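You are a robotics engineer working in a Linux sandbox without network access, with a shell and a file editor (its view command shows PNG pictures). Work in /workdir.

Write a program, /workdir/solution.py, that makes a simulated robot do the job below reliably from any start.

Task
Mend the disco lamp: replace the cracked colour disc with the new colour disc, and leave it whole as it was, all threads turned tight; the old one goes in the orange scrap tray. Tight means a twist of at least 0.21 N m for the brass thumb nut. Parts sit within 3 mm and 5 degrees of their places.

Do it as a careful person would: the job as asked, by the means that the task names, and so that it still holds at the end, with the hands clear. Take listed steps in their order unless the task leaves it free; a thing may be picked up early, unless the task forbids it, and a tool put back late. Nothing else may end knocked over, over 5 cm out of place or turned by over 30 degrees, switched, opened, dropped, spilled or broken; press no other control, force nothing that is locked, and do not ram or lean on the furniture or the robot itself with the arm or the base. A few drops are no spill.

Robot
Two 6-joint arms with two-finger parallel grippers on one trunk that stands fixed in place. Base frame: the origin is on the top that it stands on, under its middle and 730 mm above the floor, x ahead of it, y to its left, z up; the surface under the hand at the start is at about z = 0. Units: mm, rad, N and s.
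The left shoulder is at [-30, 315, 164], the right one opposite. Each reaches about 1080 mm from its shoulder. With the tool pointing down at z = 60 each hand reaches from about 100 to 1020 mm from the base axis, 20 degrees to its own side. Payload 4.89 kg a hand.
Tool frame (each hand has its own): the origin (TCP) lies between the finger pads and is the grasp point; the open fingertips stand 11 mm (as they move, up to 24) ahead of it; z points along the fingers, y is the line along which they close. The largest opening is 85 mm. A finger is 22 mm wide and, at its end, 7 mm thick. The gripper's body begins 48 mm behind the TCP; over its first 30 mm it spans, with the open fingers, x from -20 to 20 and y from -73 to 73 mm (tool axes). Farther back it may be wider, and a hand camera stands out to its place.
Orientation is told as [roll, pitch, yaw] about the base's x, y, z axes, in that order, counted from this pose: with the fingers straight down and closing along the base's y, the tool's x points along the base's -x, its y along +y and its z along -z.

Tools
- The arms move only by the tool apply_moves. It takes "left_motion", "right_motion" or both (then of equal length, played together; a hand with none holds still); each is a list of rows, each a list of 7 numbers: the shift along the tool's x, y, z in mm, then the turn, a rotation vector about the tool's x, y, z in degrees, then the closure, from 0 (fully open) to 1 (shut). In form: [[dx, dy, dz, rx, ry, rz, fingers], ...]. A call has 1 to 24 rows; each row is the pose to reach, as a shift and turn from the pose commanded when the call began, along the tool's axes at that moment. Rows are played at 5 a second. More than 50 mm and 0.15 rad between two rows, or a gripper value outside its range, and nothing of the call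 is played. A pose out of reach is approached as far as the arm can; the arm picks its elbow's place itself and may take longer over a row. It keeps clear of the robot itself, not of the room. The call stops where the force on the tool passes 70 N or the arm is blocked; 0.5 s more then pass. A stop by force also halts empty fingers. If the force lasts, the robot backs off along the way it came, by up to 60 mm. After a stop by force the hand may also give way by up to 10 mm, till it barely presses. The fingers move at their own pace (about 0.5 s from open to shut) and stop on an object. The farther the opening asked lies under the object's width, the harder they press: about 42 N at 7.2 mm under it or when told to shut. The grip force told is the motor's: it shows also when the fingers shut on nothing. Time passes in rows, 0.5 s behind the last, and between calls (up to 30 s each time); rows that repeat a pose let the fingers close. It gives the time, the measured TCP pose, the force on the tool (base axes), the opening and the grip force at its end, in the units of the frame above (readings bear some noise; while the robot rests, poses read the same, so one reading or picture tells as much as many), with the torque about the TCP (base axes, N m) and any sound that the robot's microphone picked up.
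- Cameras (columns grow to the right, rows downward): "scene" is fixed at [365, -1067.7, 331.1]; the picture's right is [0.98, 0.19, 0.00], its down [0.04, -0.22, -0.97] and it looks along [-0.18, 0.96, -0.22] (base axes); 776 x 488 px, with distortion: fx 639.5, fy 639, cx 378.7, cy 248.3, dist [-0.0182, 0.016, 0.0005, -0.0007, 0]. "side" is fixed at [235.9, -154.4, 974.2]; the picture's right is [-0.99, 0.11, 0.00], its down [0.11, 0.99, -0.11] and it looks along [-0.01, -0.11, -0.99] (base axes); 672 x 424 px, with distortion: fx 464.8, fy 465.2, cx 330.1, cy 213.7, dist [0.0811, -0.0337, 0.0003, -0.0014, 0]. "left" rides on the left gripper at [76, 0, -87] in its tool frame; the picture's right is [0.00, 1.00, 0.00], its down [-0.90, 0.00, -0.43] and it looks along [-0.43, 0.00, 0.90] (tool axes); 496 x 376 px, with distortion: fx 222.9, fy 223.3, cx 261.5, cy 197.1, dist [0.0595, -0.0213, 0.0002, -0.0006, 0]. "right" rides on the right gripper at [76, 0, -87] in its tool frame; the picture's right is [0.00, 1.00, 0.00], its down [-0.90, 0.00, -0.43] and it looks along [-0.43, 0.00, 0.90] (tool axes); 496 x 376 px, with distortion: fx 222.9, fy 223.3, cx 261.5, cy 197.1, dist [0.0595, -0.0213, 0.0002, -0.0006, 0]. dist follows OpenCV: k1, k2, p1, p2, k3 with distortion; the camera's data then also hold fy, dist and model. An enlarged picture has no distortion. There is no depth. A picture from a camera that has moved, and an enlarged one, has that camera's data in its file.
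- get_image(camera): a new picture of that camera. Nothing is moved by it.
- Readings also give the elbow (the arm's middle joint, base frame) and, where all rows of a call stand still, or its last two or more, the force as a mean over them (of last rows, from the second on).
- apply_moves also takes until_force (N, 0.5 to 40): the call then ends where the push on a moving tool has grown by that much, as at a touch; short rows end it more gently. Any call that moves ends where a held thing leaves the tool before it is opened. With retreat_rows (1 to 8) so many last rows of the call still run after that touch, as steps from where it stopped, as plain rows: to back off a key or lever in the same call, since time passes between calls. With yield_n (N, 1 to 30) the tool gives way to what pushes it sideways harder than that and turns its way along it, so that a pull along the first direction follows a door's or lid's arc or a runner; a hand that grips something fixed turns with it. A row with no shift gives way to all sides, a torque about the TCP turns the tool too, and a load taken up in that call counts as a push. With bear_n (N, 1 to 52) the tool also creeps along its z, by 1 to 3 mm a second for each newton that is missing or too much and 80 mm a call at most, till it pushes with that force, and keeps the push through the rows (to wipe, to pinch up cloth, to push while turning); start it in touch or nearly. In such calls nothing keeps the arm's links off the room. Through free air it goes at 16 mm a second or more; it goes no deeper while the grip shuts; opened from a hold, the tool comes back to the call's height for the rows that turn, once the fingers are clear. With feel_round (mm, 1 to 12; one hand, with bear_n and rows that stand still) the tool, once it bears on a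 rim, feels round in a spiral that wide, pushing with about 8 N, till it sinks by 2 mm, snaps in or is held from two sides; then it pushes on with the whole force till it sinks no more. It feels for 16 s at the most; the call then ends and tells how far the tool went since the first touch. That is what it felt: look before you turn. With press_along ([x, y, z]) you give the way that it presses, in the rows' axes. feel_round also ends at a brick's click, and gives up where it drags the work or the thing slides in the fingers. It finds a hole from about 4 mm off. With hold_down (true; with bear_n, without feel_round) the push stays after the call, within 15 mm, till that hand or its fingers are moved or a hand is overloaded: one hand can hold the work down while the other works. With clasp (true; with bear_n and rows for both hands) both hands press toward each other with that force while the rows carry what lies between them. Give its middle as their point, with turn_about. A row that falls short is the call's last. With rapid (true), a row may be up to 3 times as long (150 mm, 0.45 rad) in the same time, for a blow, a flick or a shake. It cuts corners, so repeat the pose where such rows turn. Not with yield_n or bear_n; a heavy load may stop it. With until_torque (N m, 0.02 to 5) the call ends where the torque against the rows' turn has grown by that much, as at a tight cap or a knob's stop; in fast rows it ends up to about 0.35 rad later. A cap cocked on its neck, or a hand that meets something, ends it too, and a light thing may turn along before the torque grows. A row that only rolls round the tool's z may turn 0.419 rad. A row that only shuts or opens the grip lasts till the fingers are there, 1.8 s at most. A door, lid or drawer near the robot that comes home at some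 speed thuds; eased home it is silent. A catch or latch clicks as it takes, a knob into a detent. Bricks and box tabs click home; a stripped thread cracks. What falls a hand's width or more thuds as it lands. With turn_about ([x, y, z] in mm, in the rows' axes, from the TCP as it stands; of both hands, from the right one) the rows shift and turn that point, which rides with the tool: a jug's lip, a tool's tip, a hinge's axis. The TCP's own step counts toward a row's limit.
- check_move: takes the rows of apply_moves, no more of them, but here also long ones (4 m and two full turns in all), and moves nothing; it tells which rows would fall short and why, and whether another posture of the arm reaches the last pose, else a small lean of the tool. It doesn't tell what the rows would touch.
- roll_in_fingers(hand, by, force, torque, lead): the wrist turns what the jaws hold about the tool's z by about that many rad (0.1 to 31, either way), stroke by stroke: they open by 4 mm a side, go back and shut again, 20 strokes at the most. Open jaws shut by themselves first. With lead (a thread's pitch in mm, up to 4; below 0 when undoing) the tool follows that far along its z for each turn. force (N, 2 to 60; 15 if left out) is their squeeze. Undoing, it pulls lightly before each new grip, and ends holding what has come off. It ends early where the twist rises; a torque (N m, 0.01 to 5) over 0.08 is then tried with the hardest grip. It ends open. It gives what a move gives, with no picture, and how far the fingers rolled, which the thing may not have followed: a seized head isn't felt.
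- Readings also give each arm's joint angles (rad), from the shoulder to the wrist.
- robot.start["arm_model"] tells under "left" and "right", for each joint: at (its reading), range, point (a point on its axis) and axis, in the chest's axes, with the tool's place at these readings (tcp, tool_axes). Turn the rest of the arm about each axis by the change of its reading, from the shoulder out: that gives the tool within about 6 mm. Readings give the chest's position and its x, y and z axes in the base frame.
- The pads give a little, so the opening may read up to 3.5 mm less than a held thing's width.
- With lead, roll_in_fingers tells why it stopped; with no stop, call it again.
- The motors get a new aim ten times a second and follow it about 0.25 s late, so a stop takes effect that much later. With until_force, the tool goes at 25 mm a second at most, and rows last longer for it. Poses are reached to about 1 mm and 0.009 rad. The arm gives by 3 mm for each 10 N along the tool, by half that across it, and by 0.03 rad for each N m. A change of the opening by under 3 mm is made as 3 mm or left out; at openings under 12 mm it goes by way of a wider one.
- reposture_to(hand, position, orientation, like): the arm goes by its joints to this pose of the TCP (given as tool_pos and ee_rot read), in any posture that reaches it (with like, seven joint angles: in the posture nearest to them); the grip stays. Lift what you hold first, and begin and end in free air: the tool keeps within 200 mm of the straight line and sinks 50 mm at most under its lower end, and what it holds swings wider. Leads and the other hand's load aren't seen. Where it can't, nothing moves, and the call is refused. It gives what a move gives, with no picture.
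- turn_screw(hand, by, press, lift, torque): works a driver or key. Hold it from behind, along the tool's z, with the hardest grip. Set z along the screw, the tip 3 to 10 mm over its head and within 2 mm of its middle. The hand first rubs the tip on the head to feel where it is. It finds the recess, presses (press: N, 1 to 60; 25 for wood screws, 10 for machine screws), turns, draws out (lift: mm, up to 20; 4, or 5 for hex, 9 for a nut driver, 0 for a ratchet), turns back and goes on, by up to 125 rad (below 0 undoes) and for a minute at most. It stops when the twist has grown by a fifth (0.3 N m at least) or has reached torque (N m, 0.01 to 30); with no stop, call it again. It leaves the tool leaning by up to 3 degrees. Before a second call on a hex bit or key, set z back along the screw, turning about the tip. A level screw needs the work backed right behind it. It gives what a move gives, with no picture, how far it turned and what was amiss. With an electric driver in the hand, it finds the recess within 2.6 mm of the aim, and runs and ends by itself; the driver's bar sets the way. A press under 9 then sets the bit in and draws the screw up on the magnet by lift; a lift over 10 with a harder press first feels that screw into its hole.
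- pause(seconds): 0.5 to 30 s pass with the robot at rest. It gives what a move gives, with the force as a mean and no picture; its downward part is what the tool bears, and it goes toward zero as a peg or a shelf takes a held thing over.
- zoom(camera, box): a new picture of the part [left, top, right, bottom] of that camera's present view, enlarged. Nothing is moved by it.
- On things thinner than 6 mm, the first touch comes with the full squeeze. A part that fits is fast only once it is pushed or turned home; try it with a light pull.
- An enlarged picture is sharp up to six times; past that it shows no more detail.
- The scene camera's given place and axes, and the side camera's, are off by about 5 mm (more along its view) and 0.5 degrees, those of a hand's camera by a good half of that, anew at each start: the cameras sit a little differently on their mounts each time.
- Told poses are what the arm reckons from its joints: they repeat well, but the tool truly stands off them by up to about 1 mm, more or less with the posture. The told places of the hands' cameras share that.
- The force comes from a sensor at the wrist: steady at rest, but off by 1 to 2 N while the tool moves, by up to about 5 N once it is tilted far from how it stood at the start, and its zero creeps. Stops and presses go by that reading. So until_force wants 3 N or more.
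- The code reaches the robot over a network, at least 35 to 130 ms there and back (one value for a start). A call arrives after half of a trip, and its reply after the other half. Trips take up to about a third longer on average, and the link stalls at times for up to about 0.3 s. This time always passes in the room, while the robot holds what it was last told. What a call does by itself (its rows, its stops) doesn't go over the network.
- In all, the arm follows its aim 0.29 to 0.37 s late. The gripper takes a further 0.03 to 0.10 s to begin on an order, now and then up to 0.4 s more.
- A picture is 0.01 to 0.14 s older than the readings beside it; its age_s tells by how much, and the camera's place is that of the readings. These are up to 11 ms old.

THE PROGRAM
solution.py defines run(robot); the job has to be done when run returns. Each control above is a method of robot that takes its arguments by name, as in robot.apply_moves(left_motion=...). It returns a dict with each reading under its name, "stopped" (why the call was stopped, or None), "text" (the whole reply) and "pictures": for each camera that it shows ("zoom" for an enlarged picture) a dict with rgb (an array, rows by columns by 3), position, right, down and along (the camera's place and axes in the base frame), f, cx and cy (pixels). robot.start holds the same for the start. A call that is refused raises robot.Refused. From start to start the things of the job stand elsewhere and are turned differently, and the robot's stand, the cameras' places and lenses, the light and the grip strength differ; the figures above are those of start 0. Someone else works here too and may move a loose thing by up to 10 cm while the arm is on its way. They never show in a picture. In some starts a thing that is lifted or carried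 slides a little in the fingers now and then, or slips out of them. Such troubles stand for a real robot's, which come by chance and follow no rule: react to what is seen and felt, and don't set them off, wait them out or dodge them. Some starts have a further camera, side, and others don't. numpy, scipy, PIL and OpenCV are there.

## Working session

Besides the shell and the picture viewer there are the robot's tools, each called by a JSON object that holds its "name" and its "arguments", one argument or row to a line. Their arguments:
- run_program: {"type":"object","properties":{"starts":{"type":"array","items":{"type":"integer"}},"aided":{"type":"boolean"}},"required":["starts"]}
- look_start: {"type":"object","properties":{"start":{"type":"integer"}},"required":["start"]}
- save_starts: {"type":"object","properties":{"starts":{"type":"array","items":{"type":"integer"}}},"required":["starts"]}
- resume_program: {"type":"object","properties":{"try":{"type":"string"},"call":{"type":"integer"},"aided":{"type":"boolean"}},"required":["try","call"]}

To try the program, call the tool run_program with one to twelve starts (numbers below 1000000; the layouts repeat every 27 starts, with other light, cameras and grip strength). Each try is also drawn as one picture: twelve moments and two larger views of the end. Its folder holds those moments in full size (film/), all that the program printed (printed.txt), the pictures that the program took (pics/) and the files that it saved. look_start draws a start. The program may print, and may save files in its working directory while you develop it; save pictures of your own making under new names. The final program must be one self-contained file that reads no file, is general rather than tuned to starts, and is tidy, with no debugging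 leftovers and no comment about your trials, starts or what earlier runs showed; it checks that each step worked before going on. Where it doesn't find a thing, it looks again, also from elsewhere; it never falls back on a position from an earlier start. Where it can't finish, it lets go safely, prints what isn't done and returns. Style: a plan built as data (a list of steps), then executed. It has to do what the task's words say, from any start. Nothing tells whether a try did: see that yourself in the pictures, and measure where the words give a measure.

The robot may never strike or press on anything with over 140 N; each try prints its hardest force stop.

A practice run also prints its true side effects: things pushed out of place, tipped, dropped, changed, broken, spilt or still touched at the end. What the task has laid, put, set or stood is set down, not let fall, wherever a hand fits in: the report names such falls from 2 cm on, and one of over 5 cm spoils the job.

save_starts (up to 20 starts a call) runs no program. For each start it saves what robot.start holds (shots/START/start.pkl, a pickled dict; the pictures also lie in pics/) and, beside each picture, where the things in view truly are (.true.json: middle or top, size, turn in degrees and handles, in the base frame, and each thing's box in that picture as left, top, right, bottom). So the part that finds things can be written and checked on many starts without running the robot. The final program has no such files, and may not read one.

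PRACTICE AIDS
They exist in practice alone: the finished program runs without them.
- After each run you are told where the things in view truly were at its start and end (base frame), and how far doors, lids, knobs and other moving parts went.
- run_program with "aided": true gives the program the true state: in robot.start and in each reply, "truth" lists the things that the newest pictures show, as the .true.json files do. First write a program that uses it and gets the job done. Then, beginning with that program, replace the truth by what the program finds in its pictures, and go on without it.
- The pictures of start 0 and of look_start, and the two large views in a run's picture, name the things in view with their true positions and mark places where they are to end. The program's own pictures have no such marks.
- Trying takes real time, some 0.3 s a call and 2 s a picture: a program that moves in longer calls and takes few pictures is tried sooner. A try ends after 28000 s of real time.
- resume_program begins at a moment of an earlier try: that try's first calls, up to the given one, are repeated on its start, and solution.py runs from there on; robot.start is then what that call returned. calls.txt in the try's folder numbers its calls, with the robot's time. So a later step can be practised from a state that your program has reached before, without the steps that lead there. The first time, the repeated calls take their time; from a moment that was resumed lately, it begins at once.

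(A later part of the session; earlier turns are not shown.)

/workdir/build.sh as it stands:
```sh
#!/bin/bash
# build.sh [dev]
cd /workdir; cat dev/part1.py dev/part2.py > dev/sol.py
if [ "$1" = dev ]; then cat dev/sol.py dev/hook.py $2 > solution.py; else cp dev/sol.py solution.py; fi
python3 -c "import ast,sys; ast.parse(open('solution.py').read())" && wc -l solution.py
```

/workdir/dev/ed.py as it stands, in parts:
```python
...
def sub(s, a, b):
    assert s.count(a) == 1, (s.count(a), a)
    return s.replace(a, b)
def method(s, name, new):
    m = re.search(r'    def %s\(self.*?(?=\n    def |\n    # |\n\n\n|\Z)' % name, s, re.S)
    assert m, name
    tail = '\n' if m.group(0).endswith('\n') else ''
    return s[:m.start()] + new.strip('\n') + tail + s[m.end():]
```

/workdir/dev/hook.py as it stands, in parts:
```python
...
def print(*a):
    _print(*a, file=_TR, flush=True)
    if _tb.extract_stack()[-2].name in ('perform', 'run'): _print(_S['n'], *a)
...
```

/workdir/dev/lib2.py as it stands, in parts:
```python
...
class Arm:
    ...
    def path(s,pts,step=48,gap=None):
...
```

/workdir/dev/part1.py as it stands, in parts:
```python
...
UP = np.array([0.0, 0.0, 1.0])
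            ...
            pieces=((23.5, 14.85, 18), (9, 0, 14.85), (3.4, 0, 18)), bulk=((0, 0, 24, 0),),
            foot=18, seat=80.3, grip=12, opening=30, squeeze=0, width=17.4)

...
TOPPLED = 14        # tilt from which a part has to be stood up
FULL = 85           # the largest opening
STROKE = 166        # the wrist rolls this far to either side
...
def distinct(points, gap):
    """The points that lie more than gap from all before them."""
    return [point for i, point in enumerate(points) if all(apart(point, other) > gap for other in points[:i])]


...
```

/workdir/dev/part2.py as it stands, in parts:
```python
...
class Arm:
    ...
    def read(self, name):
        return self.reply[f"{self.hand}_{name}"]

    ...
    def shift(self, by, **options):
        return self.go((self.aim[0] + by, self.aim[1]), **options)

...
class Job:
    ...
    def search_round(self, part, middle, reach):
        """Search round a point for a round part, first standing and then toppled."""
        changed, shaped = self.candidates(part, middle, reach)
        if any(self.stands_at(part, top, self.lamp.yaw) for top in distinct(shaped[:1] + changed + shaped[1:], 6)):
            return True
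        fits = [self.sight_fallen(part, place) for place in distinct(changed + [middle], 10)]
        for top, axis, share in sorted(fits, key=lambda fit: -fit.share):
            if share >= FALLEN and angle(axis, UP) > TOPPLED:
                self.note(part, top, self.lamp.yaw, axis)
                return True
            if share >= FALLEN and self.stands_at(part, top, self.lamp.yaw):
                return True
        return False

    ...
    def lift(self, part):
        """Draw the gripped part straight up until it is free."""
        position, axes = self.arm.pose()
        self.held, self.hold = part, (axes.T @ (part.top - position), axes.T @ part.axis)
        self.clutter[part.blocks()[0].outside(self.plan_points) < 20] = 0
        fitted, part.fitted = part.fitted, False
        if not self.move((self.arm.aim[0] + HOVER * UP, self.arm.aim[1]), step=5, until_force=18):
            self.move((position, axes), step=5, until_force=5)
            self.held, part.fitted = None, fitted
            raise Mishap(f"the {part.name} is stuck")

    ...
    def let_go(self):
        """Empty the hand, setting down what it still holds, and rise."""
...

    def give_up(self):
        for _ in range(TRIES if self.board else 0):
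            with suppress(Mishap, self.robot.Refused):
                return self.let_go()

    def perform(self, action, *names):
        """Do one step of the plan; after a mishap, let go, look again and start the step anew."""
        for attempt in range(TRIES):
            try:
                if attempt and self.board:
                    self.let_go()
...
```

```bash
cd /workdir; ls runs/022_start85/pics | tail -12; cat > solution.py <<'E'
import numpy as np
def run(robot):
    s = robot.start
    print(s['text'][:1500])
    robot.get_image(camera='left')
    r = robot.zoom(camera='scene', box=[300, 180, 520, 330])
E
```

```text
179_left.json
179_left.png
184_zoom.json
184_zoom.png
191_zoom.json
191_zoom.png
198_zoom.json
198_zoom.png
200_left.json
200_left.png
204_zoom.json
204_zoom.png
```

{"name": "resume_program", "arguments": {
  "try": "022_start85",
  "call": 177,
  "aided": true
}}

```text
start 85: the program ran to its end; ended at 340 s after 2 calls; force stops 0; side effects: disco body is still touched; picture: runs/023_start85/film.png
truly, at the start (base frame, mm): new colour disc middle [289.0, 271.0, 18.0], turned -71.0 degrees; prism dome middle [250.0, 80.0, 85.0], turned -90.0 degrees; purple dome guard middle [250.0, 80.0, 100.0], turned -90.0 degrees; red spindle cap middle [250.0, 80.0, 89.0], turned -90.0 degrees; brass thumb nut middle [250.0, 148.0, 74.0], turned -90.0 degrees; brass thumb nut middle [250.0, 12.0, 74.0], turned -90.0 degrees; cracked colour disc middle [250.0, 80.0, 71.0], turned -90.0 degrees; disco scrap top [245.0, -130.0, 13.0], turned -90.0 degrees; disco lamp housing middle [250.0, 80.0, 50.0], turned -90.0 degrees; disco lamp board middle [300.0, 80.0, 15.0], turned -90.0 degrees; disco lamp leaflet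 middle [593.0, 186.0, 133.0], turned -81.0 degrees; orange scrap tray middle [245.0, -130.0, 20.0], turned -90.0 degrees
truly, at the end (base frame, mm): new colour disc middle [290.0, 270.0, 18.0], turned -71.0 degrees; prism dome middle [368.0, -47.0, 40.0], turned -90.0 degrees; purple dome guard middle [366.0, 99.0, 48.0], turned -90.0 degrees; red spindle cap middle [375.0, -172.0, 17.0], turned -90.0 degrees; brass thumb nut middle [390.0, 230.0, 18.0], turned 174.0 degrees; brass thumb nut middle [377.0, -114.0, 18.0], turned -78.0 degrees; cracked colour disc middle [250.0, 78.0, 114.0], turned -90.0 degrees; disco scrap top [246.0, -131.0, 13.0], turned -90.0 degrees; disco lamp housing middle [250.0, 78.0, 93.0], turned -90.0 degrees; disco lamp board middle [301.0, 79.0, 15.0], turned -90.0 degrees; orange scrap tray middle [246.0, -131.0, 20.0], turned -90.0 degrees; disco lamp leaflet middle [593.0, 186.0, 133.0], turned -81.0 degrees
t: 340.2
left_tool_pos: [251.3, 78.2, 152.1]
left_ee_rot: [0.0, 0.0, 0.005]
left_contact_force: [-0.8, 0.3, -13.5]
left_wrist_torque: [-0.04, -0.11, 0.0]
left_width: 6.1
left_grip_force: 43.5
left_joint angles: [0.712, -0.18, 0.0, 2.25, 2.07, 1.571, 0.719]
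left_elbow: [-2.1, 464.0, 582.0]
right_tool_pos: [419.8, -449.6, 430.0]
right_ee_rot: [0.002, -0.002, 0.0]
right_contact_force: [0.6, 0.3, 0.0]
right_wrist_torque: [-0.04, 0.12, 0.0]
right_width: 85.3
right_grip_force: 0.0
right_joint angles: [-0.464, -0.34, 0.0, 1.634, 1.293, 1.569, -0.463]
right_elbow: [-63.8, -350.1, 565.1]
left joints allow a turn about the tool's z of: [3.665, -2.269]
chest position: [-0.0, 0.0, 164.1]
chest axes: [[1.0, 0.0, -0.0001], [0.0, 1.0, 0.0], [0.0001, 0.0, 1.0]]
```

```bash
cd /workdir; cat > solution.py <<'E'
import numpy as np
def run(robot):
    s = robot.start
    print(s['text'][:400])
    robot.get_image(camera='left')
    r = robot.zoom(camera='left', box=[180, 150, 345, 275])
    r = robot.zoom(camera='scene', box=[300, 180, 520, 330])
E
ls runs | tail -3
```

```text
022_start91
022_start92
023_start85
```

{"name": "resume_program", "arguments": {
  "try": "022_start85",
  "call": 176,
  "aided": true
}}

```text
start 85: the program ran to its end; ended at 337 s after 3 calls; force stops 0; side effects: disco worn is still touched; picture: runs/024_start85/film.png
truly, at the start (base frame, mm): new colour disc middle [289.0, 271.0, 18.0], turned -71.0 degrees; prism dome middle [250.0, 80.0, 85.0], turned -90.0 degrees; purple dome guard middle [250.0, 80.0, 100.0], turned -90.0 degrees; red spindle cap middle [250.0, 80.0, 89.0], turned -90.0 degrees; brass thumb nut middle [250.0, 148.0, 74.0], turned -90.0 degrees; brass thumb nut middle [250.0, 12.0, 74.0], turned -90.0 degrees; cracked colour disc middle [250.0, 80.0, 71.0], turned -90.0 degrees; disco scrap top [245.0, -130.0, 13.0], turned -90.0 degrees; disco lamp housing middle [250.0, 80.0, 50.0], turned -90.0 degrees; disco lamp board middle [300.0, 80.0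, 15.0], turned -90.0 degrees; disco lamp leaflet middle [593.0, 186.0, 133.0], turned -81.0 degrees; orange scrap tray middle [245.0, -130.0, 20.0], turned -90.0 degrees
truly, at the end (base frame, mm): new colour disc middle [290.0, 270.0, 18.0], turned -71.0 degrees; prism dome middle [368.0, -47.0, 40.0], turned -90.0 degrees; purple dome guard middle [366.0, 99.0, 48.0], turned -90.0 degrees; red spindle cap middle [375.0, -172.0, 17.0], turned -90.0 degrees; brass thumb nut middle [390.0, 230.0, 18.0], turned 174.0 degrees; brass thumb nut middle [377.0, -114.0, 18.0], turned -78.0 degrees; cracked colour disc middle [250.0, 79.0, 71.0], turned -90.0 degrees; disco scrap top [246.0, -131.0, 13.0], turned -90.0 degrees; disco lamp housing middle [251.0, 79.0, 50.0], turned -90.0 degrees; disco lamp board middle [301.0, 79.0, 15.0], turned -90.0 degrees; orange scrap tray middle [246.0, -131.0, 20.0], turned -90.0 degrees; disco lamp leaflet middle [593.0, 186.0, 133.0], turned -81.0 degrees
t: 337.1
left_tool_pos: [252.3, 78.8, 91.9]
left_ee_rot: [0.002, 0.0, 0.005]
left_contact_force: [-0.2, 2.9, 0.4]
left_mean force: [-0.15, 2.21, 0.49]
left_wrist_torque: [-0.02, -0.03, 0.02]
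left_width: 18.0
left_grip_force: 43.8
left_joint angles: [0.71, -0.072, 0.0, 2.346, 2.272, 1.573, 0.716]
left_elbow: [31.9, 433.9, 587.8]
right_tool_pos: [419.8, -449.6, 430.4]
right_ee_rot: [0.002, -0.002, 0
```

View /workdir/runs/022_start85/pics/204_zoom.png

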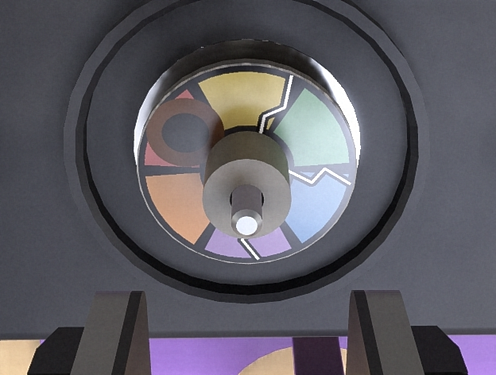

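View /workdir/runs/022_start88/film.png

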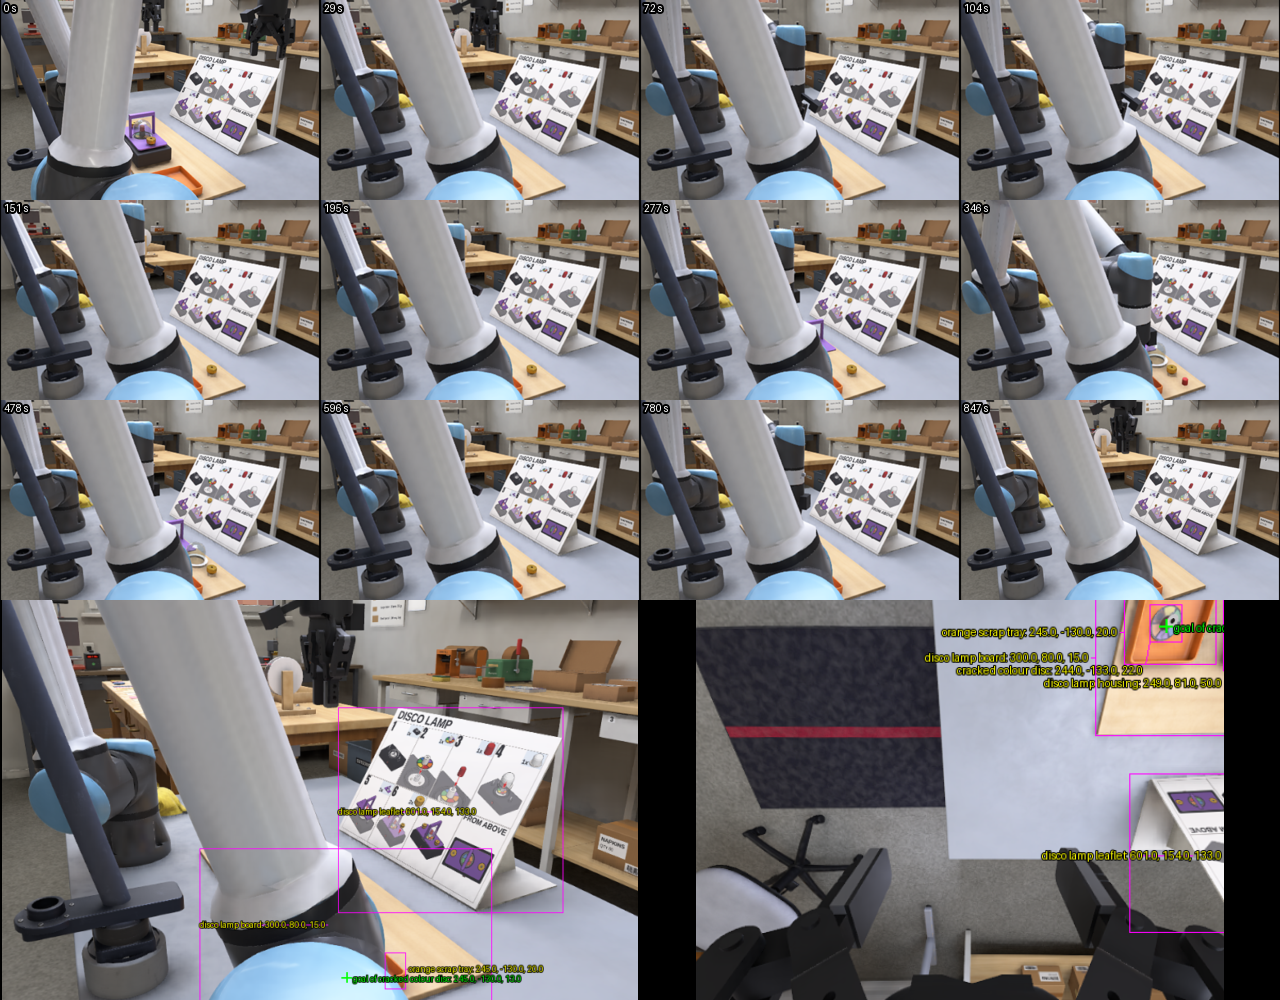

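```bash
cd /workdir; cat > solution.py <<'E'
import numpy as np
def run(robot):
    s = robot.start
    print(s['text'][:260])
    for k in range(26):
        r = robot.apply_moves(left_motion=[[0, 0, -0.5, 0, 0, 0, 1 - 7.5 / 85]])
        print(k, r['left_tool_pos'], r['left_contact_force'], r['left_width'], r['left_grip_force'], [l for l in r['text'].split('\n') if l.startswith('heard')])
E
grep -h "lift" runs/021_start*/trace.txt | grep -v check | awk '{for(i=1;i<=NF;i++) if($i=="F"){print $0; break}}' | sed 's/.*F \[//' | tr -d ']' | awk '{print $3, $7}' | sort -n | awk '{a[NR]=$0} END{print NR; for(i=1;i<=5;i++) print a[i]; for(i=NR-4;i<=NR;i++) print a[i]}'
```

```text
174
-2.6 13.9
-2.3 26.1
-2.2 13.9
-2.1 26.1
-1.9 13.9
0.6 14.9
0.6 18.0
0.7 18.0
0.7 55.7
0.8 17.5
```

{"name": "resume_program", "arguments": {
  "try": "022_start85",
  "call": 157,
  "aided": true
}}

```text
start 85: the program ran to its end; ended at 331 s after 26 calls; force stops 0; side effects: disco clip is still touched; picture: runs/025_start85/film.png
truly, at the start (base frame, mm): new colour disc middle [289.0, 271.0, 18.0], turned -71.0 degrees; prism dome middle [250.0, 80.0, 85.0], turned -90.0 degrees; purple dome guard middle [250.0, 80.0, 100.0], turned -90.0 degrees; red spindle cap middle [250.0, 80.0, 89.0], turned -90.0 degrees; brass thumb nut middle [250.0, 148.0, 74.0], turned -90.0 degrees; brass thumb nut middle [250.0, 12.0, 74.0], turned -90.0 degrees; cracked colour disc middle [250.0, 80.0, 71.0], turned -90.0 degrees; disco scrap top [245.0, -130.0, 13.0], turned -90.0 degrees; disco lamp housing middle [250.0, 80.0, 50.0], turned -90.0 degrees; disco lamp board middle [300.0, 80.0, 15.0], turned -90.0 degrees; disco lamp leaflet middle [593.0, 186.0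, 133.0], turned -81.0 degrees; orange scrap tray middle [245.0, -130.0, 20.0], turned -90.0 degrees
truly, at the end (base frame, mm): new colour disc middle [290.0, 270.0, 18.0], turned -71.0 degrees; prism dome middle [368.0, -47.0, 40.0], turned -90.0 degrees; purple dome guard middle [366.0, 99.0, 48.0], turned -90.0 degrees; brass thumb nut middle [390.0, 230.0, 18.0], turned 174.0 degrees; brass thumb nut middle [377.0, -114.0, 18.0], turned -78.0 degrees; cracked colour disc middle [251.0, 79.0, 71.0], turned -90.0 degrees; disco scrap top [246.0, -131.0, 13.0], turned -90.0 degrees; disco lamp housing middle [251.0, 79.0, 50.0], turned -90.0 degrees; disco lamp board middle [301.0, 79.0, 15.0], turned -90.0 degrees; orange scrap tray middle [246.0, -131.0, 20.0], turned -90.0 degrees; disco lamp leaflet middle [593.0, 186.0, 133.0], turned -81.0 degrees
t: 307.4
left_tool_pos: [252.6, 79.4, 107.7]
left_ee_rot: [0.0, 0.0, -0.003]
left_contact_force: [-0.4, 1.6, 0.9]
left_mean force: [-0.44, 1.18, 0.81]
left_wrist_torque: [-0.03, -0.09, 0.01]
left_width: 14.8
left_grip_force: 43.8
left_joint angles: [0.709, -0.
0 [252.6, 79.4, 107.7] [-0.6, 0.7, 0.4] 14.8 27.1 []
1 [252.3, 79.1, 109.7] [-0.6, 0.5, -0.5] 14.8 27.5 ['heard: pop']
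2 [252.4, 79.1, 109.6] [-0.6, 0.5, -0.4] 14.8 26.9 []
3 [252.4, 79.1, 109.6] [-0.6, 0.4, -0.5] 14.8 27.1 []
4 [252.3, 79.1, 109.5] [-0.7, 0.4, -0.5] 14.8 27.3 []
5 [252.2, 79.4, 110.8] [-0.4, 0.2, -0.1] 14.8 27.3 []
6 [252.3, 79.4, 110.8] [-0.2, 0.2, -0.2] 14.8 27.0 []
7 [252.2, 79.4, 111.6] [-0.3, 0.5, -0.4] 14.8 26.5 []
8 [252.2, 79.4, 111.5] [-0.3, 0.1, -0.2] 14.8 27.0 []
9 [252.3, 79.1, 112.6] [-0.5, 0.4, -0.4] 14.8 27.2 []
10 [252.3, 79.1, 112.6] [-0.6, 0.3, -0.4] 14.8 27.3 []
11 [252.2, 79.2, 113.6] [-0.7, 0.1, -0.2] 14.8 27.1 []
12 [252.2, 79.3, 114.4] [-0.6, 0.5, -0.1] 14.8 26.8 []
13 [252.2, 79.3, 114.4] [-0.6, 0.3, -0.1] 14.8 27.1 []
14 [252.3, 79.2, 115.7] [0.0, 0.3, -0.1] 14.8 27.3 []
15 [252.3, 79.2, 115.6] [-0.1, 0.5, -0.2] 14.8 27.8 []
16 [252.2, 79.3, 116.6] [-0.4, 0.0, -0.4] 14.8 26.8 []
17 [252.2, 79.3, 116.5] [-0.3, 0.0, -0.3] 14.8 27.6 []
18 [252.2, 79.1, 117.3] [0.0, 0.3, -0.5] 14.8 27.2 []
19 [252.2, 79.1, 117.2] [0.1, 0.2, -0.6] 14.8 27.4 []
20 [252.2, 79.3, 118.3] [-0.2, 0.1, -0.1] 14.8 27.7 []
21 [252.2, 79.3, 118.2] [-0.1, 0.3, 0.0] 14.8 27.0 []
22 [252.4, 79.2, 119.3] [-0.1, 0.5, -0.3] 14.8 27.3 []
23 [252.4, 79.2, 119.2] [-0.2, 0.5, -0.2] 14.8 26.8 []
24 [251.9, 79.2, 120.2] [-0.8, 0.2, -0.3] 14.8 27.3 []
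25 [251.9, 79.2, 120.1] [-0.8, 0.4, -0.3] 14.8 26.8 []
```

```bash
cd /workdir; cat dev/ed.py; ls runs/022_start88/pics/*.png | sed 's/.*\///' | tr '\n' ' '; echo; ls runs/022_start92/pics/*.png | sed 's/.*\///' | tr '\n' ' ' | cut -c1-1200; cat montage.py
```

```text
import re
def sub(s, a, b):
    assert s.count(a) == 1, (s.count(a), a)
    return s.replace(a, b)
def method(s, name, new):
    m = re.search(r'    def %s\(self.*?(?=\n    def |\n    # |\n\n\n|\Z)' % name, s, re.S)
    assert m, name
    tail = '\n' if m.group(0).endswith('\n') else ''
    return s[:m.start()] + new.strip('\n') + tail + s[m.end():]
000_left.png 000_right.png 000_scene.png 000_side.png 005_left.png 007_left.png 009_zoom.png 010_zoom.png 013_zoom.png 014_zoom.png 017_zoom.png 018_zoom.png 020_left.png 023_left.png 025_left.png 026_zoom.png 031_zoom.png 036_zoom.png 038_left.png 043_zoom.png 080_zoom.png 087_zoom.png 089_left.png 094_zoom.png 128_zoom.png 135_zoom.png 137_left.png 142_left.png 149_zoom.png 150_zoom.png 157_left.png 159_left.png 163_zoom.png 171_zoom.png 178_zoom.png 180_left.png 184_zoom.png 192_zoom.png 198_zoom.png 200_left.png 205_zoom.png 212_zoom.png 219_zoom.png 221_left.png 223_left.png 227_zoom.png 235_zoom.png 236_zoom.png 238_zoom.png 244_zoom.png 245_zoom.png 247_zoom.png 254_zoom.png 255_zoom.png 257_zoom.png 263_zoom.png 270_zoom.png 272_left.png 276_zoom.png 284_zoom.png 285_zoom.png 287_zoom.png 293_zoom.png 295_left.png 300_zoom.png 307_zoom.png 308_zoom.png 310_zoom.png 324_zoom.png 326_left.png 330_zoom.png 337_zoom.png 338_zoom.png 340_zoom.png 347_zoom.png 349_left.png 353_left.png 361_zoom.png 362_zoom.png 364_zoom.png 365_zoom.png 371_left.png 373_left.png 377_zoom.png 385_zoom.png 386_zoom.png 388_zoom.png 395_zoom.png 397_left.png 401_zoom.png 440_zoom.png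 442_left.png 446_zoom.png 453_zoom.png 454_zoom.png 456_zoom.png 463_zoom.png 464_zoom.png 466_zoom.png 473_zoom.png 475_left.png 479_zoom.png 538_zoom.png 540_left.png 544_zoom.png 546_left.png 548_zoom.png 549_zoom.png 551_left.png 
000_left.png 000_right.png 000_scene.png 000_side.png 005_right.png 008_right.png 010_zoom.png 011_zoom.png 014_zoom.png 015_zoom.png 018_zoom.png 019_zoom.png 021_right.png 024_right.png 026_right.png 027_zoom.png 032_zoom.png 037_zoom.png 039_right.png 044_zoom.png 081_zoom.png 088_zoom.png 090_right.png 095_zoom.png 129_zoom.png 135_zoom.png 138_right.png 142_right.png 150_zoom.png 151_zoom.png 156_zoom.png 157_zoom.png 164_right.png 166_right.png 170_right.png 178_zoom.png 179_zoom.png 185_right.png 187_right.png 192_zoom.png 199_zoom.png 206_zoom.png 208_right.png 212_zoom.png 220_zoom.png 226_zoom.png 228_right.png 233_zoom.png 240_zoom.png 247_zoom.png 249_right.png 251_right.png 255_zoom.png 263_zoom.png 264_zoom.png 266_zoom.png 273_zoom.png 275_right.png 280_zoom.png 287_zoom.png 288_zoom.png 290_zoom.png 304_zoom.png 306_right.png 310_zoom.png 318_zoom.png 319_zoom.png 321_zoom.png 327_zoom.png 329_right.png 333_right.png 341_zoom.png 342_zoom.png 344_zoom.png 345_zoom.png 351_right.png 353_right.png 358_zoom.png 365_zoom.png 366_zoom.png 368_zoom.png 374_zoom.png 376_right.png 381_zoom.png 420_zoom.png 423_right.png 427_zoom.png 434_zoom.png 435_zoom.png 437_zoom.png 44
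import sys,cv2,numpy as np
out,cols,w=sys.argv[1],int(sys.argv[2]),int(sys.argv[3]); fs=sys.argv[4:]
ims=[]
for f in fs:
    i=cv2.imread(f)
    if i is None: i=np.zeros((100,150,3),np.uint8)
    h=int(i.shape[0]*w/i.shape[1]); i=cv2.resize(i,(w,h),interpolation=cv2.INTER_AREA if w<i.shape[1] else cv2.INTER_CUBIC)
    cv2.putText(i,f.replace('pics/','')[-28:],(3,14),0,0.45,(0,255,255),1); ims.append(i)
H=max(i.shape[0] for i in ims)
rows=(len(ims)+cols-1)//cols
M=np.zeros((rows*H,cols*w,3),np.uint8)
for k,i in enumerate(ims): M[k//cols*H:k//cols*H+i.shape[0],k%cols*w:k%cols*w+w]=i
cv2.imwrite(out,M)
```

```bash
cd /workdir; P=runs/022_start88/pics; Q=runs/022_start92/pics; python3 montage.py pics/m1.png 4 400 $P/227_zoom.png $P/238_zoom.png $P/247_zoom.png $P/257_zoom.png $P/263_zoom.png $P/287_zoom.png $P/324_zoom.png $P/551_left.png $Q/150_zoom.png $Q/151_zoom.png $Q/156_zoom.png $Q/157_zoom.png; grep -n "" runs/022_start88/calls.txt | sed -n 195,235p | cut -d: -f2 | tr '\n' ';'
```

```text
195 360.3 s apply_moves;196 363.3 s apply_moves;197 364.4 s apply_moves;198 367.4 s apply_moves;199 370.1 s apply_moves;200 370.2 s zoom;201 370.3 s zoom;202 372.2 s apply_moves;203 372.3 s zoom;204 374.2 s apply_moves;205 377.1 s apply_moves;206 378.2 s apply_moves;207 379.5 s apply_moves;208 381.3 s apply_moves;209 381.4 s zoom;210 381.5 s zoom;211 383.4 s apply_moves;212 383.5 s zoom;213 385.3 s apply_moves;214 388.1 s apply_moves;215 389.3 s apply_moves;216 390.5 s apply_moves;217 392.4 s apply_moves;218 392.4 s zoom;219 392.5 s zoom;220 394.4 s apply_moves;221 394.5 s zoom;222 396.4 s apply_moves;223 399.2 s apply_moves;224 400.4 s apply_moves;225 401.7 s apply_moves;226 404.5 s apply_moves;227 404.5 s zoom;228 406.6 s apply_moves;229 409.7 s apply_moves;230 410.7 s apply_moves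;231 411.8 s apply_moves;232 413.0 s apply_moves;233 413.1 s zoom;234 416.4 s apply_moves;235 416.5 s get_image;
```

View /workdir/pics/m1.png

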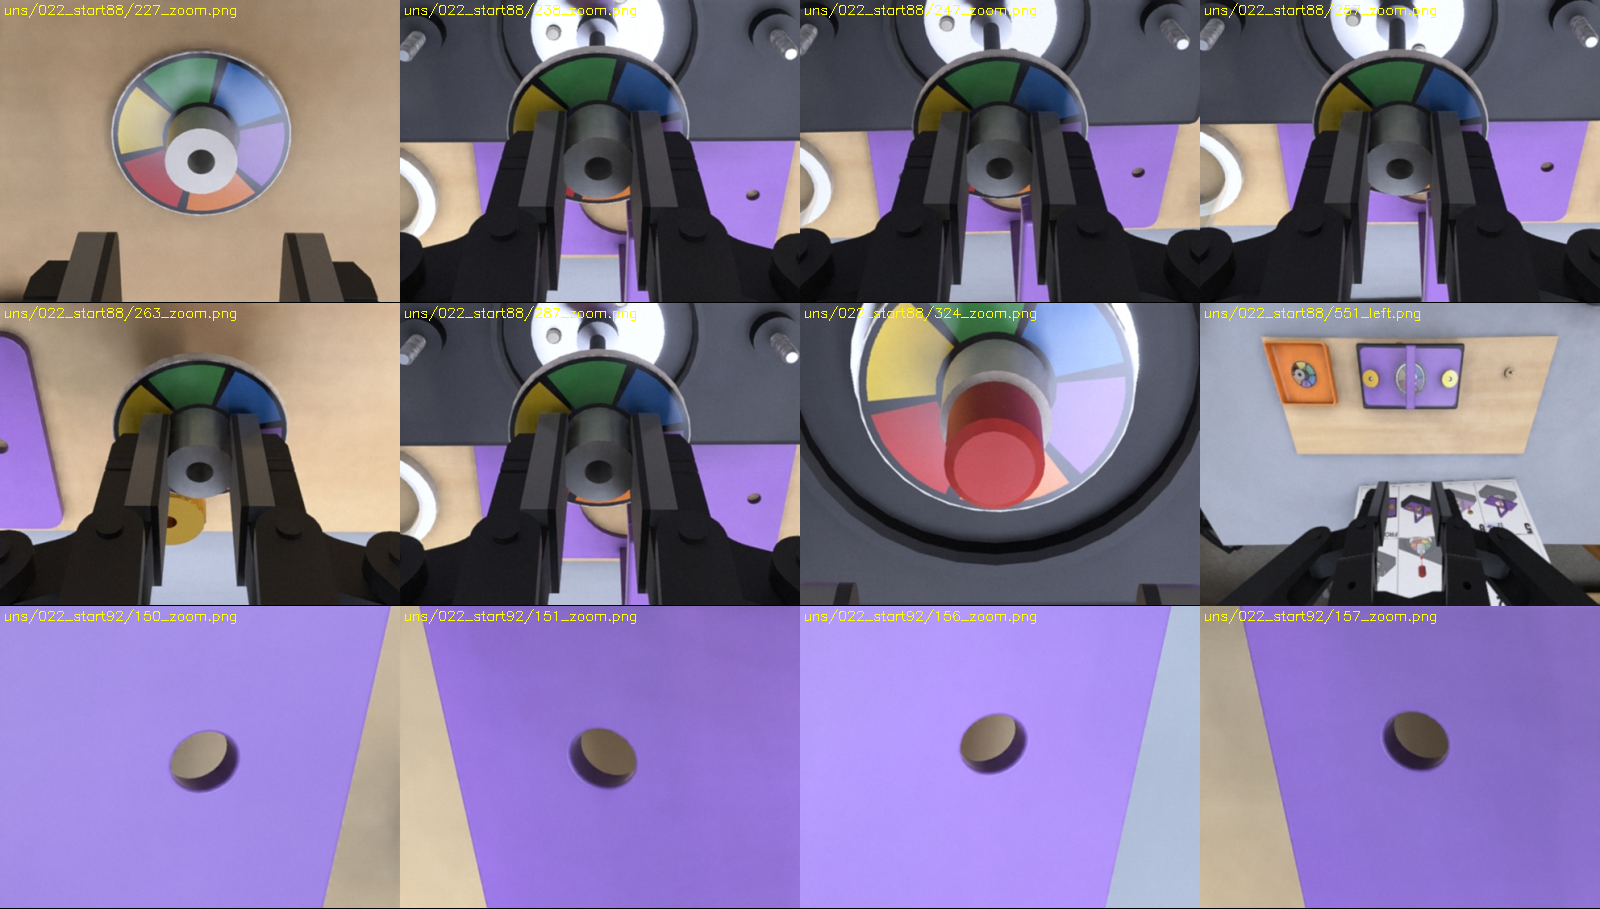

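```bash
cd /workdir; cat > dev/e10.py <<'E'
import sys; sys.path.insert(0,'dev')
from ed import *
s=open('dev/part1.py').read()
s=sub(s,"foot=18, seat=80.3, grip=12, opening=30, squeeze=0, width=17.4)","foot=18, seat=80.3, grip=12, opening=30, squeeze=8, width=17.4)")
s=sub(s,"FULL = 85 ","PULL = 10           # force (N) with which a part is drawn at most: less than the lamp weighs\nFULL = 85 ")
open('dev/part1.py','w').write(s)
s=open('dev/part2.py').read()
s=sub(s,"step=5, until_force=18)","step=5, until_force=PULL)")
s=sub(s,"distinct(changed + [middle], 10)","distinct(changed + shaped[:1] + [middle], 10)")
s=method(s,'give_up','''
    def give_up(self):
        """Leave the hand empty and raised; if there is no other way, lower its load right where it is."""
        for _ in range(3 if self.board else 0):
            with suppress(Mishap, self.robot.Refused):
                return self.let_go()
            with suppress(Mishap, self.robot.Refused):
                self.held = None
                self.arm.shift(-self.arm.aim[0][2] * UP, step=5, until_force=4)
''')
open('dev/part2.py','w').write(s)
E
python3 dev/e10.py; ./build.sh dev
```

```text
1295 solution.py
```

{"name": "run_program", "arguments": {
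  "starts": [85,88,91,92],
  "aided": true
}}

```text
start 85: the program ran to its end; ended at 779 s after 450 calls; force stops 0; side effects: none; picture: runs/026_start85/film.png
truly, at the start (base frame, mm): new colour disc middle [289.0, 271.0, 18.0], turned -71.0 degrees; prism dome middle [250.0, 80.0, 85.0], turned -90.0 degrees; purple dome guard middle [250.0, 80.0, 100.0], turned -90.0 degrees; red spindle cap middle [250.0, 80.0, 89.0], turned -90.0 degrees; brass thumb nut middle [250.0, 148.0, 74.0], turned -90.0 degrees; brass thumb nut middle [250.0, 12.0, 74.0], turned -90.0 degrees; cracked colour disc middle [250.0, 80.0, 71.0], turned -90.0 degrees; disco scrap top [245.0, -130.0, 13.0], turned -90.0 degrees; disco lamp housing middle [250.0, 80.0, 50.0], turned -90.0 degrees; disco lamp board middle [300.0, 80.0, 15.0], turned -90.0 degrees; disco lamp leaflet middle [593.0, 186.0, 133.0], turned -81.0 degrees; orange scrap tray middle [245.0, -130.0, 20.0], turned -90.0 degrees
truly, at the end (base frame, mm): new colour disc middle [250.0, 79.0, 71.0], turned -69.0 degrees; prism dome middle [251.0, 79.0, 85.0], turned -91.0 degrees; purple dome guard middle [250.0, 80.0, 100.0], turned -90.0 degrees; red spindle cap middle [251.0, 80.0, 89.0], turned -112.0 degrees; brass thumb nut middle [251.0, 148.0, 74.0], turned -170.0 degrees; brass thumb nut middle [251.0, 12.0, 74.0], turned -177.0 degrees; cracked colour disc middle [245.0, -135.0, 22.0], turned -90.0 degrees; disco scrap top [246.0, -131.0, 13.0], turned -90.0 degrees; disco lamp housing middle [251.0, 80.0, 50.0], turned -90.0 degrees; disco lamp board middle [302.0, 79.0, 15.0], turned -90.0 degrees; disco lamp leaflet middle [593.0, 186.0, 133.0], turned -81.0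 degrees; orange scrap tray middle [246.0, -131.0, 20.0], turned -90.0 degrees
    22 candidates new disc [[[487.0, 148.0, 18.0], [489.0, 6.0, 18.0]], [[289.0, 268.0, 27.0], [199.0, -180.0, 31.0]]] true [([289.0, 271.0, 18.0], 0)]
450 The lamp is mended.

start 88: the program ran to its end; ended at 782 s after 450 calls; force stops 0; side effects: none; picture: runs/026_start88/film.png
truly, at the start (base frame, mm): new colour disc middle [325.0, 284.0, 18.0], turned -14.0 degrees; prism dome middle [250.0, 80.0, 85.0], turned -90.0 degrees; purple dome guard middle [250.0, 80.0, 100.0], turned -90.0 degrees; red spindle cap middle [250.0, 80.0, 89.0], turned -90.0 degrees; brass thumb nut middle [250.0, 148.0, 74.0], turned -90.0 degrees; brass thumb nut middle [250.0, 12.0, 74.0], turned -90.0 degrees; cracked colour disc middle [250.0, 80.0, 71.0], turned -90.0 degrees; disco scrap top [245.0, -130.0, 13.0], turned -90.0 degrees; disco lamp leaflet middle [601.0, 154.0, 133.0], turned -87.0 degrees; orange scrap tray middle [245.0, -130.0, 20.0], turned -90.0 degrees; disco lamp board middle [300.0, 80.0, 15.0], turned -90.0 degrees
truly, at the end (base frame, mm): new colour disc middle [250.0, 81.0, 71.0], turned -15.0 degrees; prism dome middle [250.0, 81.0, 85.0], turned -89.0 degrees; purple dome guard middle [250.0, 80.0, 100.0], turned -90.0 degrees; brass thumb nut middle [249.0, 148.0, 74.0], turned -149.0 degrees; brass thumb nut middle [250.0, 12.0, 74.0], turned -156.0 degrees; cracked colour disc middle [245.0, -133.0, 22.0], turned -90.0 degrees; disco scrap top [245.0, -130.0, 13.0], turned -90.0 degrees; disco lamp housing middle [250.0, 80.0, 50.0], turned -90.0 degrees; disco lamp board middle [300.0, 80.0, 15.0], turned -90.0 degrees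; disco lamp leaflet middle [601.0, 154.0, 133.0], turned -87.0 degrees; orange scrap tray middle [245.0, -130.0, 20.0], turned -90.0 degrees
    22 candidates new disc [[[488.0, 146.0, 18.0], [486.0, 6.0, 18.0]], [[326.0, 283.0, 27.0], [196.0, -178.0, 31.0]]] true [([325.0, 284.0, 18.0], 0)]
450 The lamp is mended.

start 91: the program ran to its end; ended at 831 s after 471 calls; force stops 0; side effects: none; picture: runs/026_start91/film.png
truly, at the start (base frame, mm): new colour disc middle [201.0, 241.0, 18.0], turned -24.0 degrees; prism dome middle [250.0, 80.0, 85.0], turned -90.0 degrees; purple dome guard middle [250.0, 80.0, 100.0], turned -90.0 degrees; red spindle cap middle [250.0, 80.0, 89.0], turned -90.0 degrees; brass thumb nut middle [250.0, 148.0, 74.0], turned -90.0 degrees; brass thumb nut middle [250.0, 12.0, 74.0], turned -90.0 degrees; cracked colour disc middle [250.0, 80.0, 71.0], turned -90.0 degrees; disco scrap top [245.0, -130.0, 13.0], turned -90.0 degrees; disco lamp leaflet middle [601.0, 111.0, 133.0], turned -84.0 degrees
truly, at the end (base frame, mm): new colour disc middle [249.0, 80.0, 71.0], turned -23.0 degrees; prism dome middle [249.0, 80.0, 85.0], turned -90.0 degrees; purple dome guard middle [249.0, 80.0, 100.0], turned -90.0 degrees; red spindle cap middle [249.0, 79.0, 89.0], turned -89.0 degrees; brass thumb nut middle [249.0, 147.0, 74.0], turned -151.0 degrees; brass thumb nut middle [250.0, 11.0, 74.0], turned -159.0 degrees; cracked colour disc middle [242.0, -133.0, 22.0], turned -90.0 degrees; disco scrap top [246.0, -131.0, 13.0], turned -90.0 degrees; disco lamp housing middle [249.0, 79.0, 50.0], turned -90.0 degrees; disco lamp board middle [301.0, 79.0, 15.0], turned -90.0 degrees; disco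 lamp leaflet middle [601.0, 111.0, 133.0], turned -84.0 degrees; orange scrap tray middle [246.0, -131.0, 20.0], turned -90.0 degrees
    22 candidates new disc [[[488.0, 141.0, 18.0], [486.0, 5.0, 18.0]], [[200.0, 241.0, 27.0], [238.0, 268.0, 27.0]]] true [([201.0, 241.0, 18.0], 0)]
471 The lamp is mended.

start 92: the program ran to its end; ended at 815 s after 456 calls; force stops 0; side effects: none; picture: runs/026_start92/film.png
truly, at the start (base frame, mm): new colour disc middle [90.0, -165.0, 18.0], turned -131.0 degrees; prism dome middle [262.0, -262.0, 85.0], turned -45.0 degrees; purple dome guard middle [262.0, -262.0, 100.0], turned -45.0 degrees; red spindle cap middle [262.0, -262.0, 89.0], turned -45.0 degrees; brass thumb nut middle [214.0, -214.0, 74.0], turned -45.0 degrees; brass thumb nut middle [310.0, -310.0, 74.0], turned -45.0 degrees; cracked colour disc middle [262.0, -262.0, 71.0], turned -45.0 degrees; disco scrap top [407.0, -414.0, 13.0], turned -45.0 degrees; disco lamp leaflet middle [457.0, 4.0, 133.0], turned -43.0 degrees; orange scrap tray middle [407.0, -414.0, 20.0], turned -45.0 degrees; disco lamp housing middle [262.0, -262.0, 50.0], turned -45.0 degrees; disco lamp board middle [297.0, -226.0, 15.0], turned -45.0 degrees
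truly, at the end (base frame, mm): new colour disc middle [262.0, -261.0, 71.0], turned -131.0 degrees; prism dome middle [262.0, -261.0, 85.0], turned -44.0 degrees; purple dome guard middle [262.0, -261.0, 100.0], turned -45.0 degrees; red spindle cap middle [262.0, -261.0, 89.0], turned -37.0 degrees; brass thumb nut middle [214.0, -213.0, 74.0], turned -153.0 degrees; brass thumb nut middle [311.0, -309.0, 74.0], turned -108.0 degrees; cracked colour disc middle [410.0, -414.0, 22.0], turned -35.0 degrees; disco scrap top [408.0, -413.0, 13.0], turned -45.0 degrees; disco lamp housing middle [262.0, -261.0, 50.0], turned -45.0 degrees; disco lamp board middle [299.0, -226.0, 15.0], turned -45.0 degrees; disco lamp leaflet middle [457.0, 4.0, 133.0], turned -43.0 degrees; orange scrap tray middle [408.0, -413.0, 20.0], turned -45.0 degrees
    22 candidates new disc [[[481.0, -146.0, 18.0], [383.0, -48.0, 18.0]], [[89.0, -164.0, 27.0], [338.0, -289.0, 83.0]]] true [([90.0, -165.0, 18.0], 0)]
    222 candidates cap [[[460.0, -347.0, 25.0], [524.0, -351.0, 25.0]], [[465.0, -346.0, 25.0], [409.0, -349.0, 29.0]]] true [([466.0, -347.0, 17.0], 0)]
456 The lamp is mended.
```

```bash
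cd /workdir; cat > solution.py <<'E'
import numpy as np
def run(robot):
    s = robot.start
    h = 'left' if s['left_tool_pos'][2] < s['right_tool_pos'][2] else 'right'
    print(s[h+'_tool_pos'], np.degrees(s[h+'_ee_rot']).round(1), s[h+'_contact_force'], s[h+'_width'])
    if abs(s['t'] - 336.1) < 1:
        r = robot.apply_moves(left_motion=[[0,0,0,0,0,0,1-8/85]]); print(r['left_width'], r['left_grip_force'])
        r = robot.apply_moves(left_motion=[[0,0,-5*k,0,0,0,1-8/85] for k in range(1,13)], until_force=10); print(r['stopped'], r['left_tool_pos'], r['left_width'], r['left_grip_force'], r['left_contact_force'])
    r = robot.get_image(camera=h)
    for t in r['truth']:
        if 'centre' in t and any(w in t['name'] for w in ('disc ', 'colour', 'guard', 'housing')): print(t['name'], t['centre'], t.get('foot_top_z'), t.get('tilt'))
E
sed -n 118,142p runs/022_start92/calls.txt | tr '\n' ';'
```

```text
118 260.7 s apply_moves;119 263.9 s apply_moves;120 266.5 s apply_moves;121 266.6 s zoom;122 266.7 s zoom;123 267.7 s apply_moves;124 270.8 s apply_moves;125 271.8 s apply_moves;126 274.7 s apply_moves;127 274.7 s zoom;128 274.9 s zoom;129 275.9 s apply_moves;130 279.1 s apply_moves;131 280.2 s apply_moves;132 281.4 s apply_moves;133 282.7 s apply_moves;134 282.8 s get_image;135 286.1 s apply_moves;136 286.1 s get_image;137 286.8 s check_move;138 286.8 s check_move;139 289.8 s apply_moves;140 289.9 s get_image;141 290.2 s check_move;142 291.2 s apply_moves;
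```

{"name": "resume_program", "arguments": {
  "try": "022_start85",
  "call": 175,
  "aided": true
}}

```text
start 85: the program ran to its end; ended at 340 s after 3 calls; force stops 0; side effects: disco worn is still touched; picture: runs/027_start85/film.png
truly, at the start (base frame, mm): new colour disc middle [289.0, 271.0, 18.0], turned -71.0 degrees; prism dome middle [250.0, 80.0, 85.0], turned -90.0 degrees; purple dome guard middle [250.0, 80.0, 100.0], turned -90.0 degrees; red spindle cap middle [250.0, 80.0, 89.0], turned -90.0 degrees; brass thumb nut middle [250.0, 148.0, 74.0], turned -90.0 degrees; brass thumb nut middle [250.0, 12.0, 74.0], turned -90.0 degrees; cracked colour disc middle [250.0, 80.0, 71.0], turned -90.0 degrees; disco scrap top [245.0, -130.0, 13.0], turned -90.0 degrees; disco lamp housing middle [250.0, 80.0, 50.0], turned -90.0 degrees; disco lamp board middle [300.0, 80.0, 15.0], turned -90.0 degrees; disco lamp leaflet middle [593.0, 186.0, 133.0], turned -81.0 degrees; orange scrap tray middle [245.0, -130.0, 20.0], turned -90.0 degrees
truly, at the end (base frame, mm): new colour disc middle [290.0, 270.0, 18.0], turned -71.0 degrees; prism dome middle [368.0, -47.0, 40.0], turned -90.0 degrees; purple dome guard middle [366.0, 99.0, 48.0], turned -90.0 degrees; red spindle cap middle [375.0, -172.0, 17.0], turned -90.0 degrees; brass thumb nut middle [390.0, 230.0, 18.0], turned 174.0 degrees; brass thumb nut middle [377.0, -114.0, 18.0], turned -78.0 degrees; cracked colour disc middle [250.0, 79.0, 131.0], turned -90.0 degrees; disco scrap top [246.0, -131.0, 13.0], turned -90.0 degrees; disco lamp housing middle [251.0, 79.0, 50.0], turned -90.0 degrees; disco lamp board middle [301.0, 79.0, 15.0], turned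 -90.0 degrees; orange scrap tray middle [246.0, -131.0, 20.0], turned -90.0 degrees; disco lamp leaflet middle [593.0, 186.0, 133.0], turned -81.0 degrees
[252.3, 78.3, 91.9] [0.  0.  0.3] [-0.3, 0.7, 0.0] 29.9
18.0 39.7
None [251.8, 78.4, 152.0] 18.0 39.8 [-0.5, 0.1, -0.7]
new colour disc [290.0, 270.0, 18.0] [9.0, 27.0] 0
purple dome guard [366.0, 99.0, 48.0] [9.0, 87.0] 0
cracked colour disc [250.0, 79.0, 131.0] [122.0, 140.0] 0
disco lamp housing [251.0, 79.0, 50.0] [9.0, 91.0] 0
```

{"name": "resume_program", "arguments": {
  "try": "022_start88",
  "call": 213,
  "aided": true
}}

```text
start 88: the program ran to its end; ended at 385 s after 1 calls; force stops 0; side effects: disco disc is still touched; picture: runs/028_start88/film.png
truly, at the start (base frame, mm): new colour disc middle [325.0, 284.0, 18.0], turned -14.0 degrees; prism dome middle [250.0, 80.0, 85.0], turned -90.0 degrees; purple dome guard middle [250.0, 80.0, 100.0], turned -90.0 degrees; red spindle cap middle [250.0, 80.0, 89.0], turned -90.0 degrees; brass thumb nut middle [250.0, 148.0, 74.0], turned -90.0 degrees; brass thumb nut middle [250.0, 12.0, 74.0], turned -90.0 degrees; cracked colour disc middle [250.0, 80.0, 71.0], turned -90.0 degrees; disco scrap top [245.0, -130.0, 13.0], turned -90.0 degrees; disco lamp leaflet middle [601.0, 154.0, 133.0], turned -87.0 degrees; orange scrap tray middle [245.0, -130.0, 20.0], turned -90.0 degrees; disco lamp board middle [300.0, 80.0, 15.0], turned -90.0 degrees
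truly, at the end (base frame, mm): new colour disc middle [253.0, 81.0, 128.0], turned -17.0 degrees; prism dome middle [367.0, -46.0, 40.0], turned -90.0 degrees; purple dome guard middle [367.0, 100.0, 48.0], turned -90.0 degrees; red spindle cap middle [374.0, -172.0, 17.0], turned -90.0 degrees; brass thumb nut middle [391.0, 230.0, 18.0], turned -96.0 degrees; brass thumb nut middle [374.0, -116.0, 18.0], turned -96.0 degrees; cracked colour disc middle [244.0, -133.0, 22.0], turned -90.0 degrees; disco scrap top [245.0, -130.0, 13.0], turned -90.0 degrees; disco lamp housing middle [250.0, 81.0, 50.0], turned -90.0 degrees; disco lamp board middle [300.0, 80.0, 15.0], turned -90.0 degrees; orange scrap tray middle [245.0, -130.0, 20.0], turned -90.0 degrees; disco lamp leaflet middle [601.0, 154.0, 133.0], turned -87.0 degrees
[251.4, 81.1, 148.8] [ 0.5 -4.9  0. ] [-0.6, -0.4, -0.1] 17.2
new colour disc [253.0, 81.0, 128.0] [118.0, 139.0] 3
purple dome guard [367.0, 100.0, 48.0] [9.0, 87.0] 0
cracked colour disc [244.0, -133.0, 22.0] [13.0, 31.0] 0
disco lamp housing [250.0, 81.0, 50.0] [9.0, 91.0] 0
```

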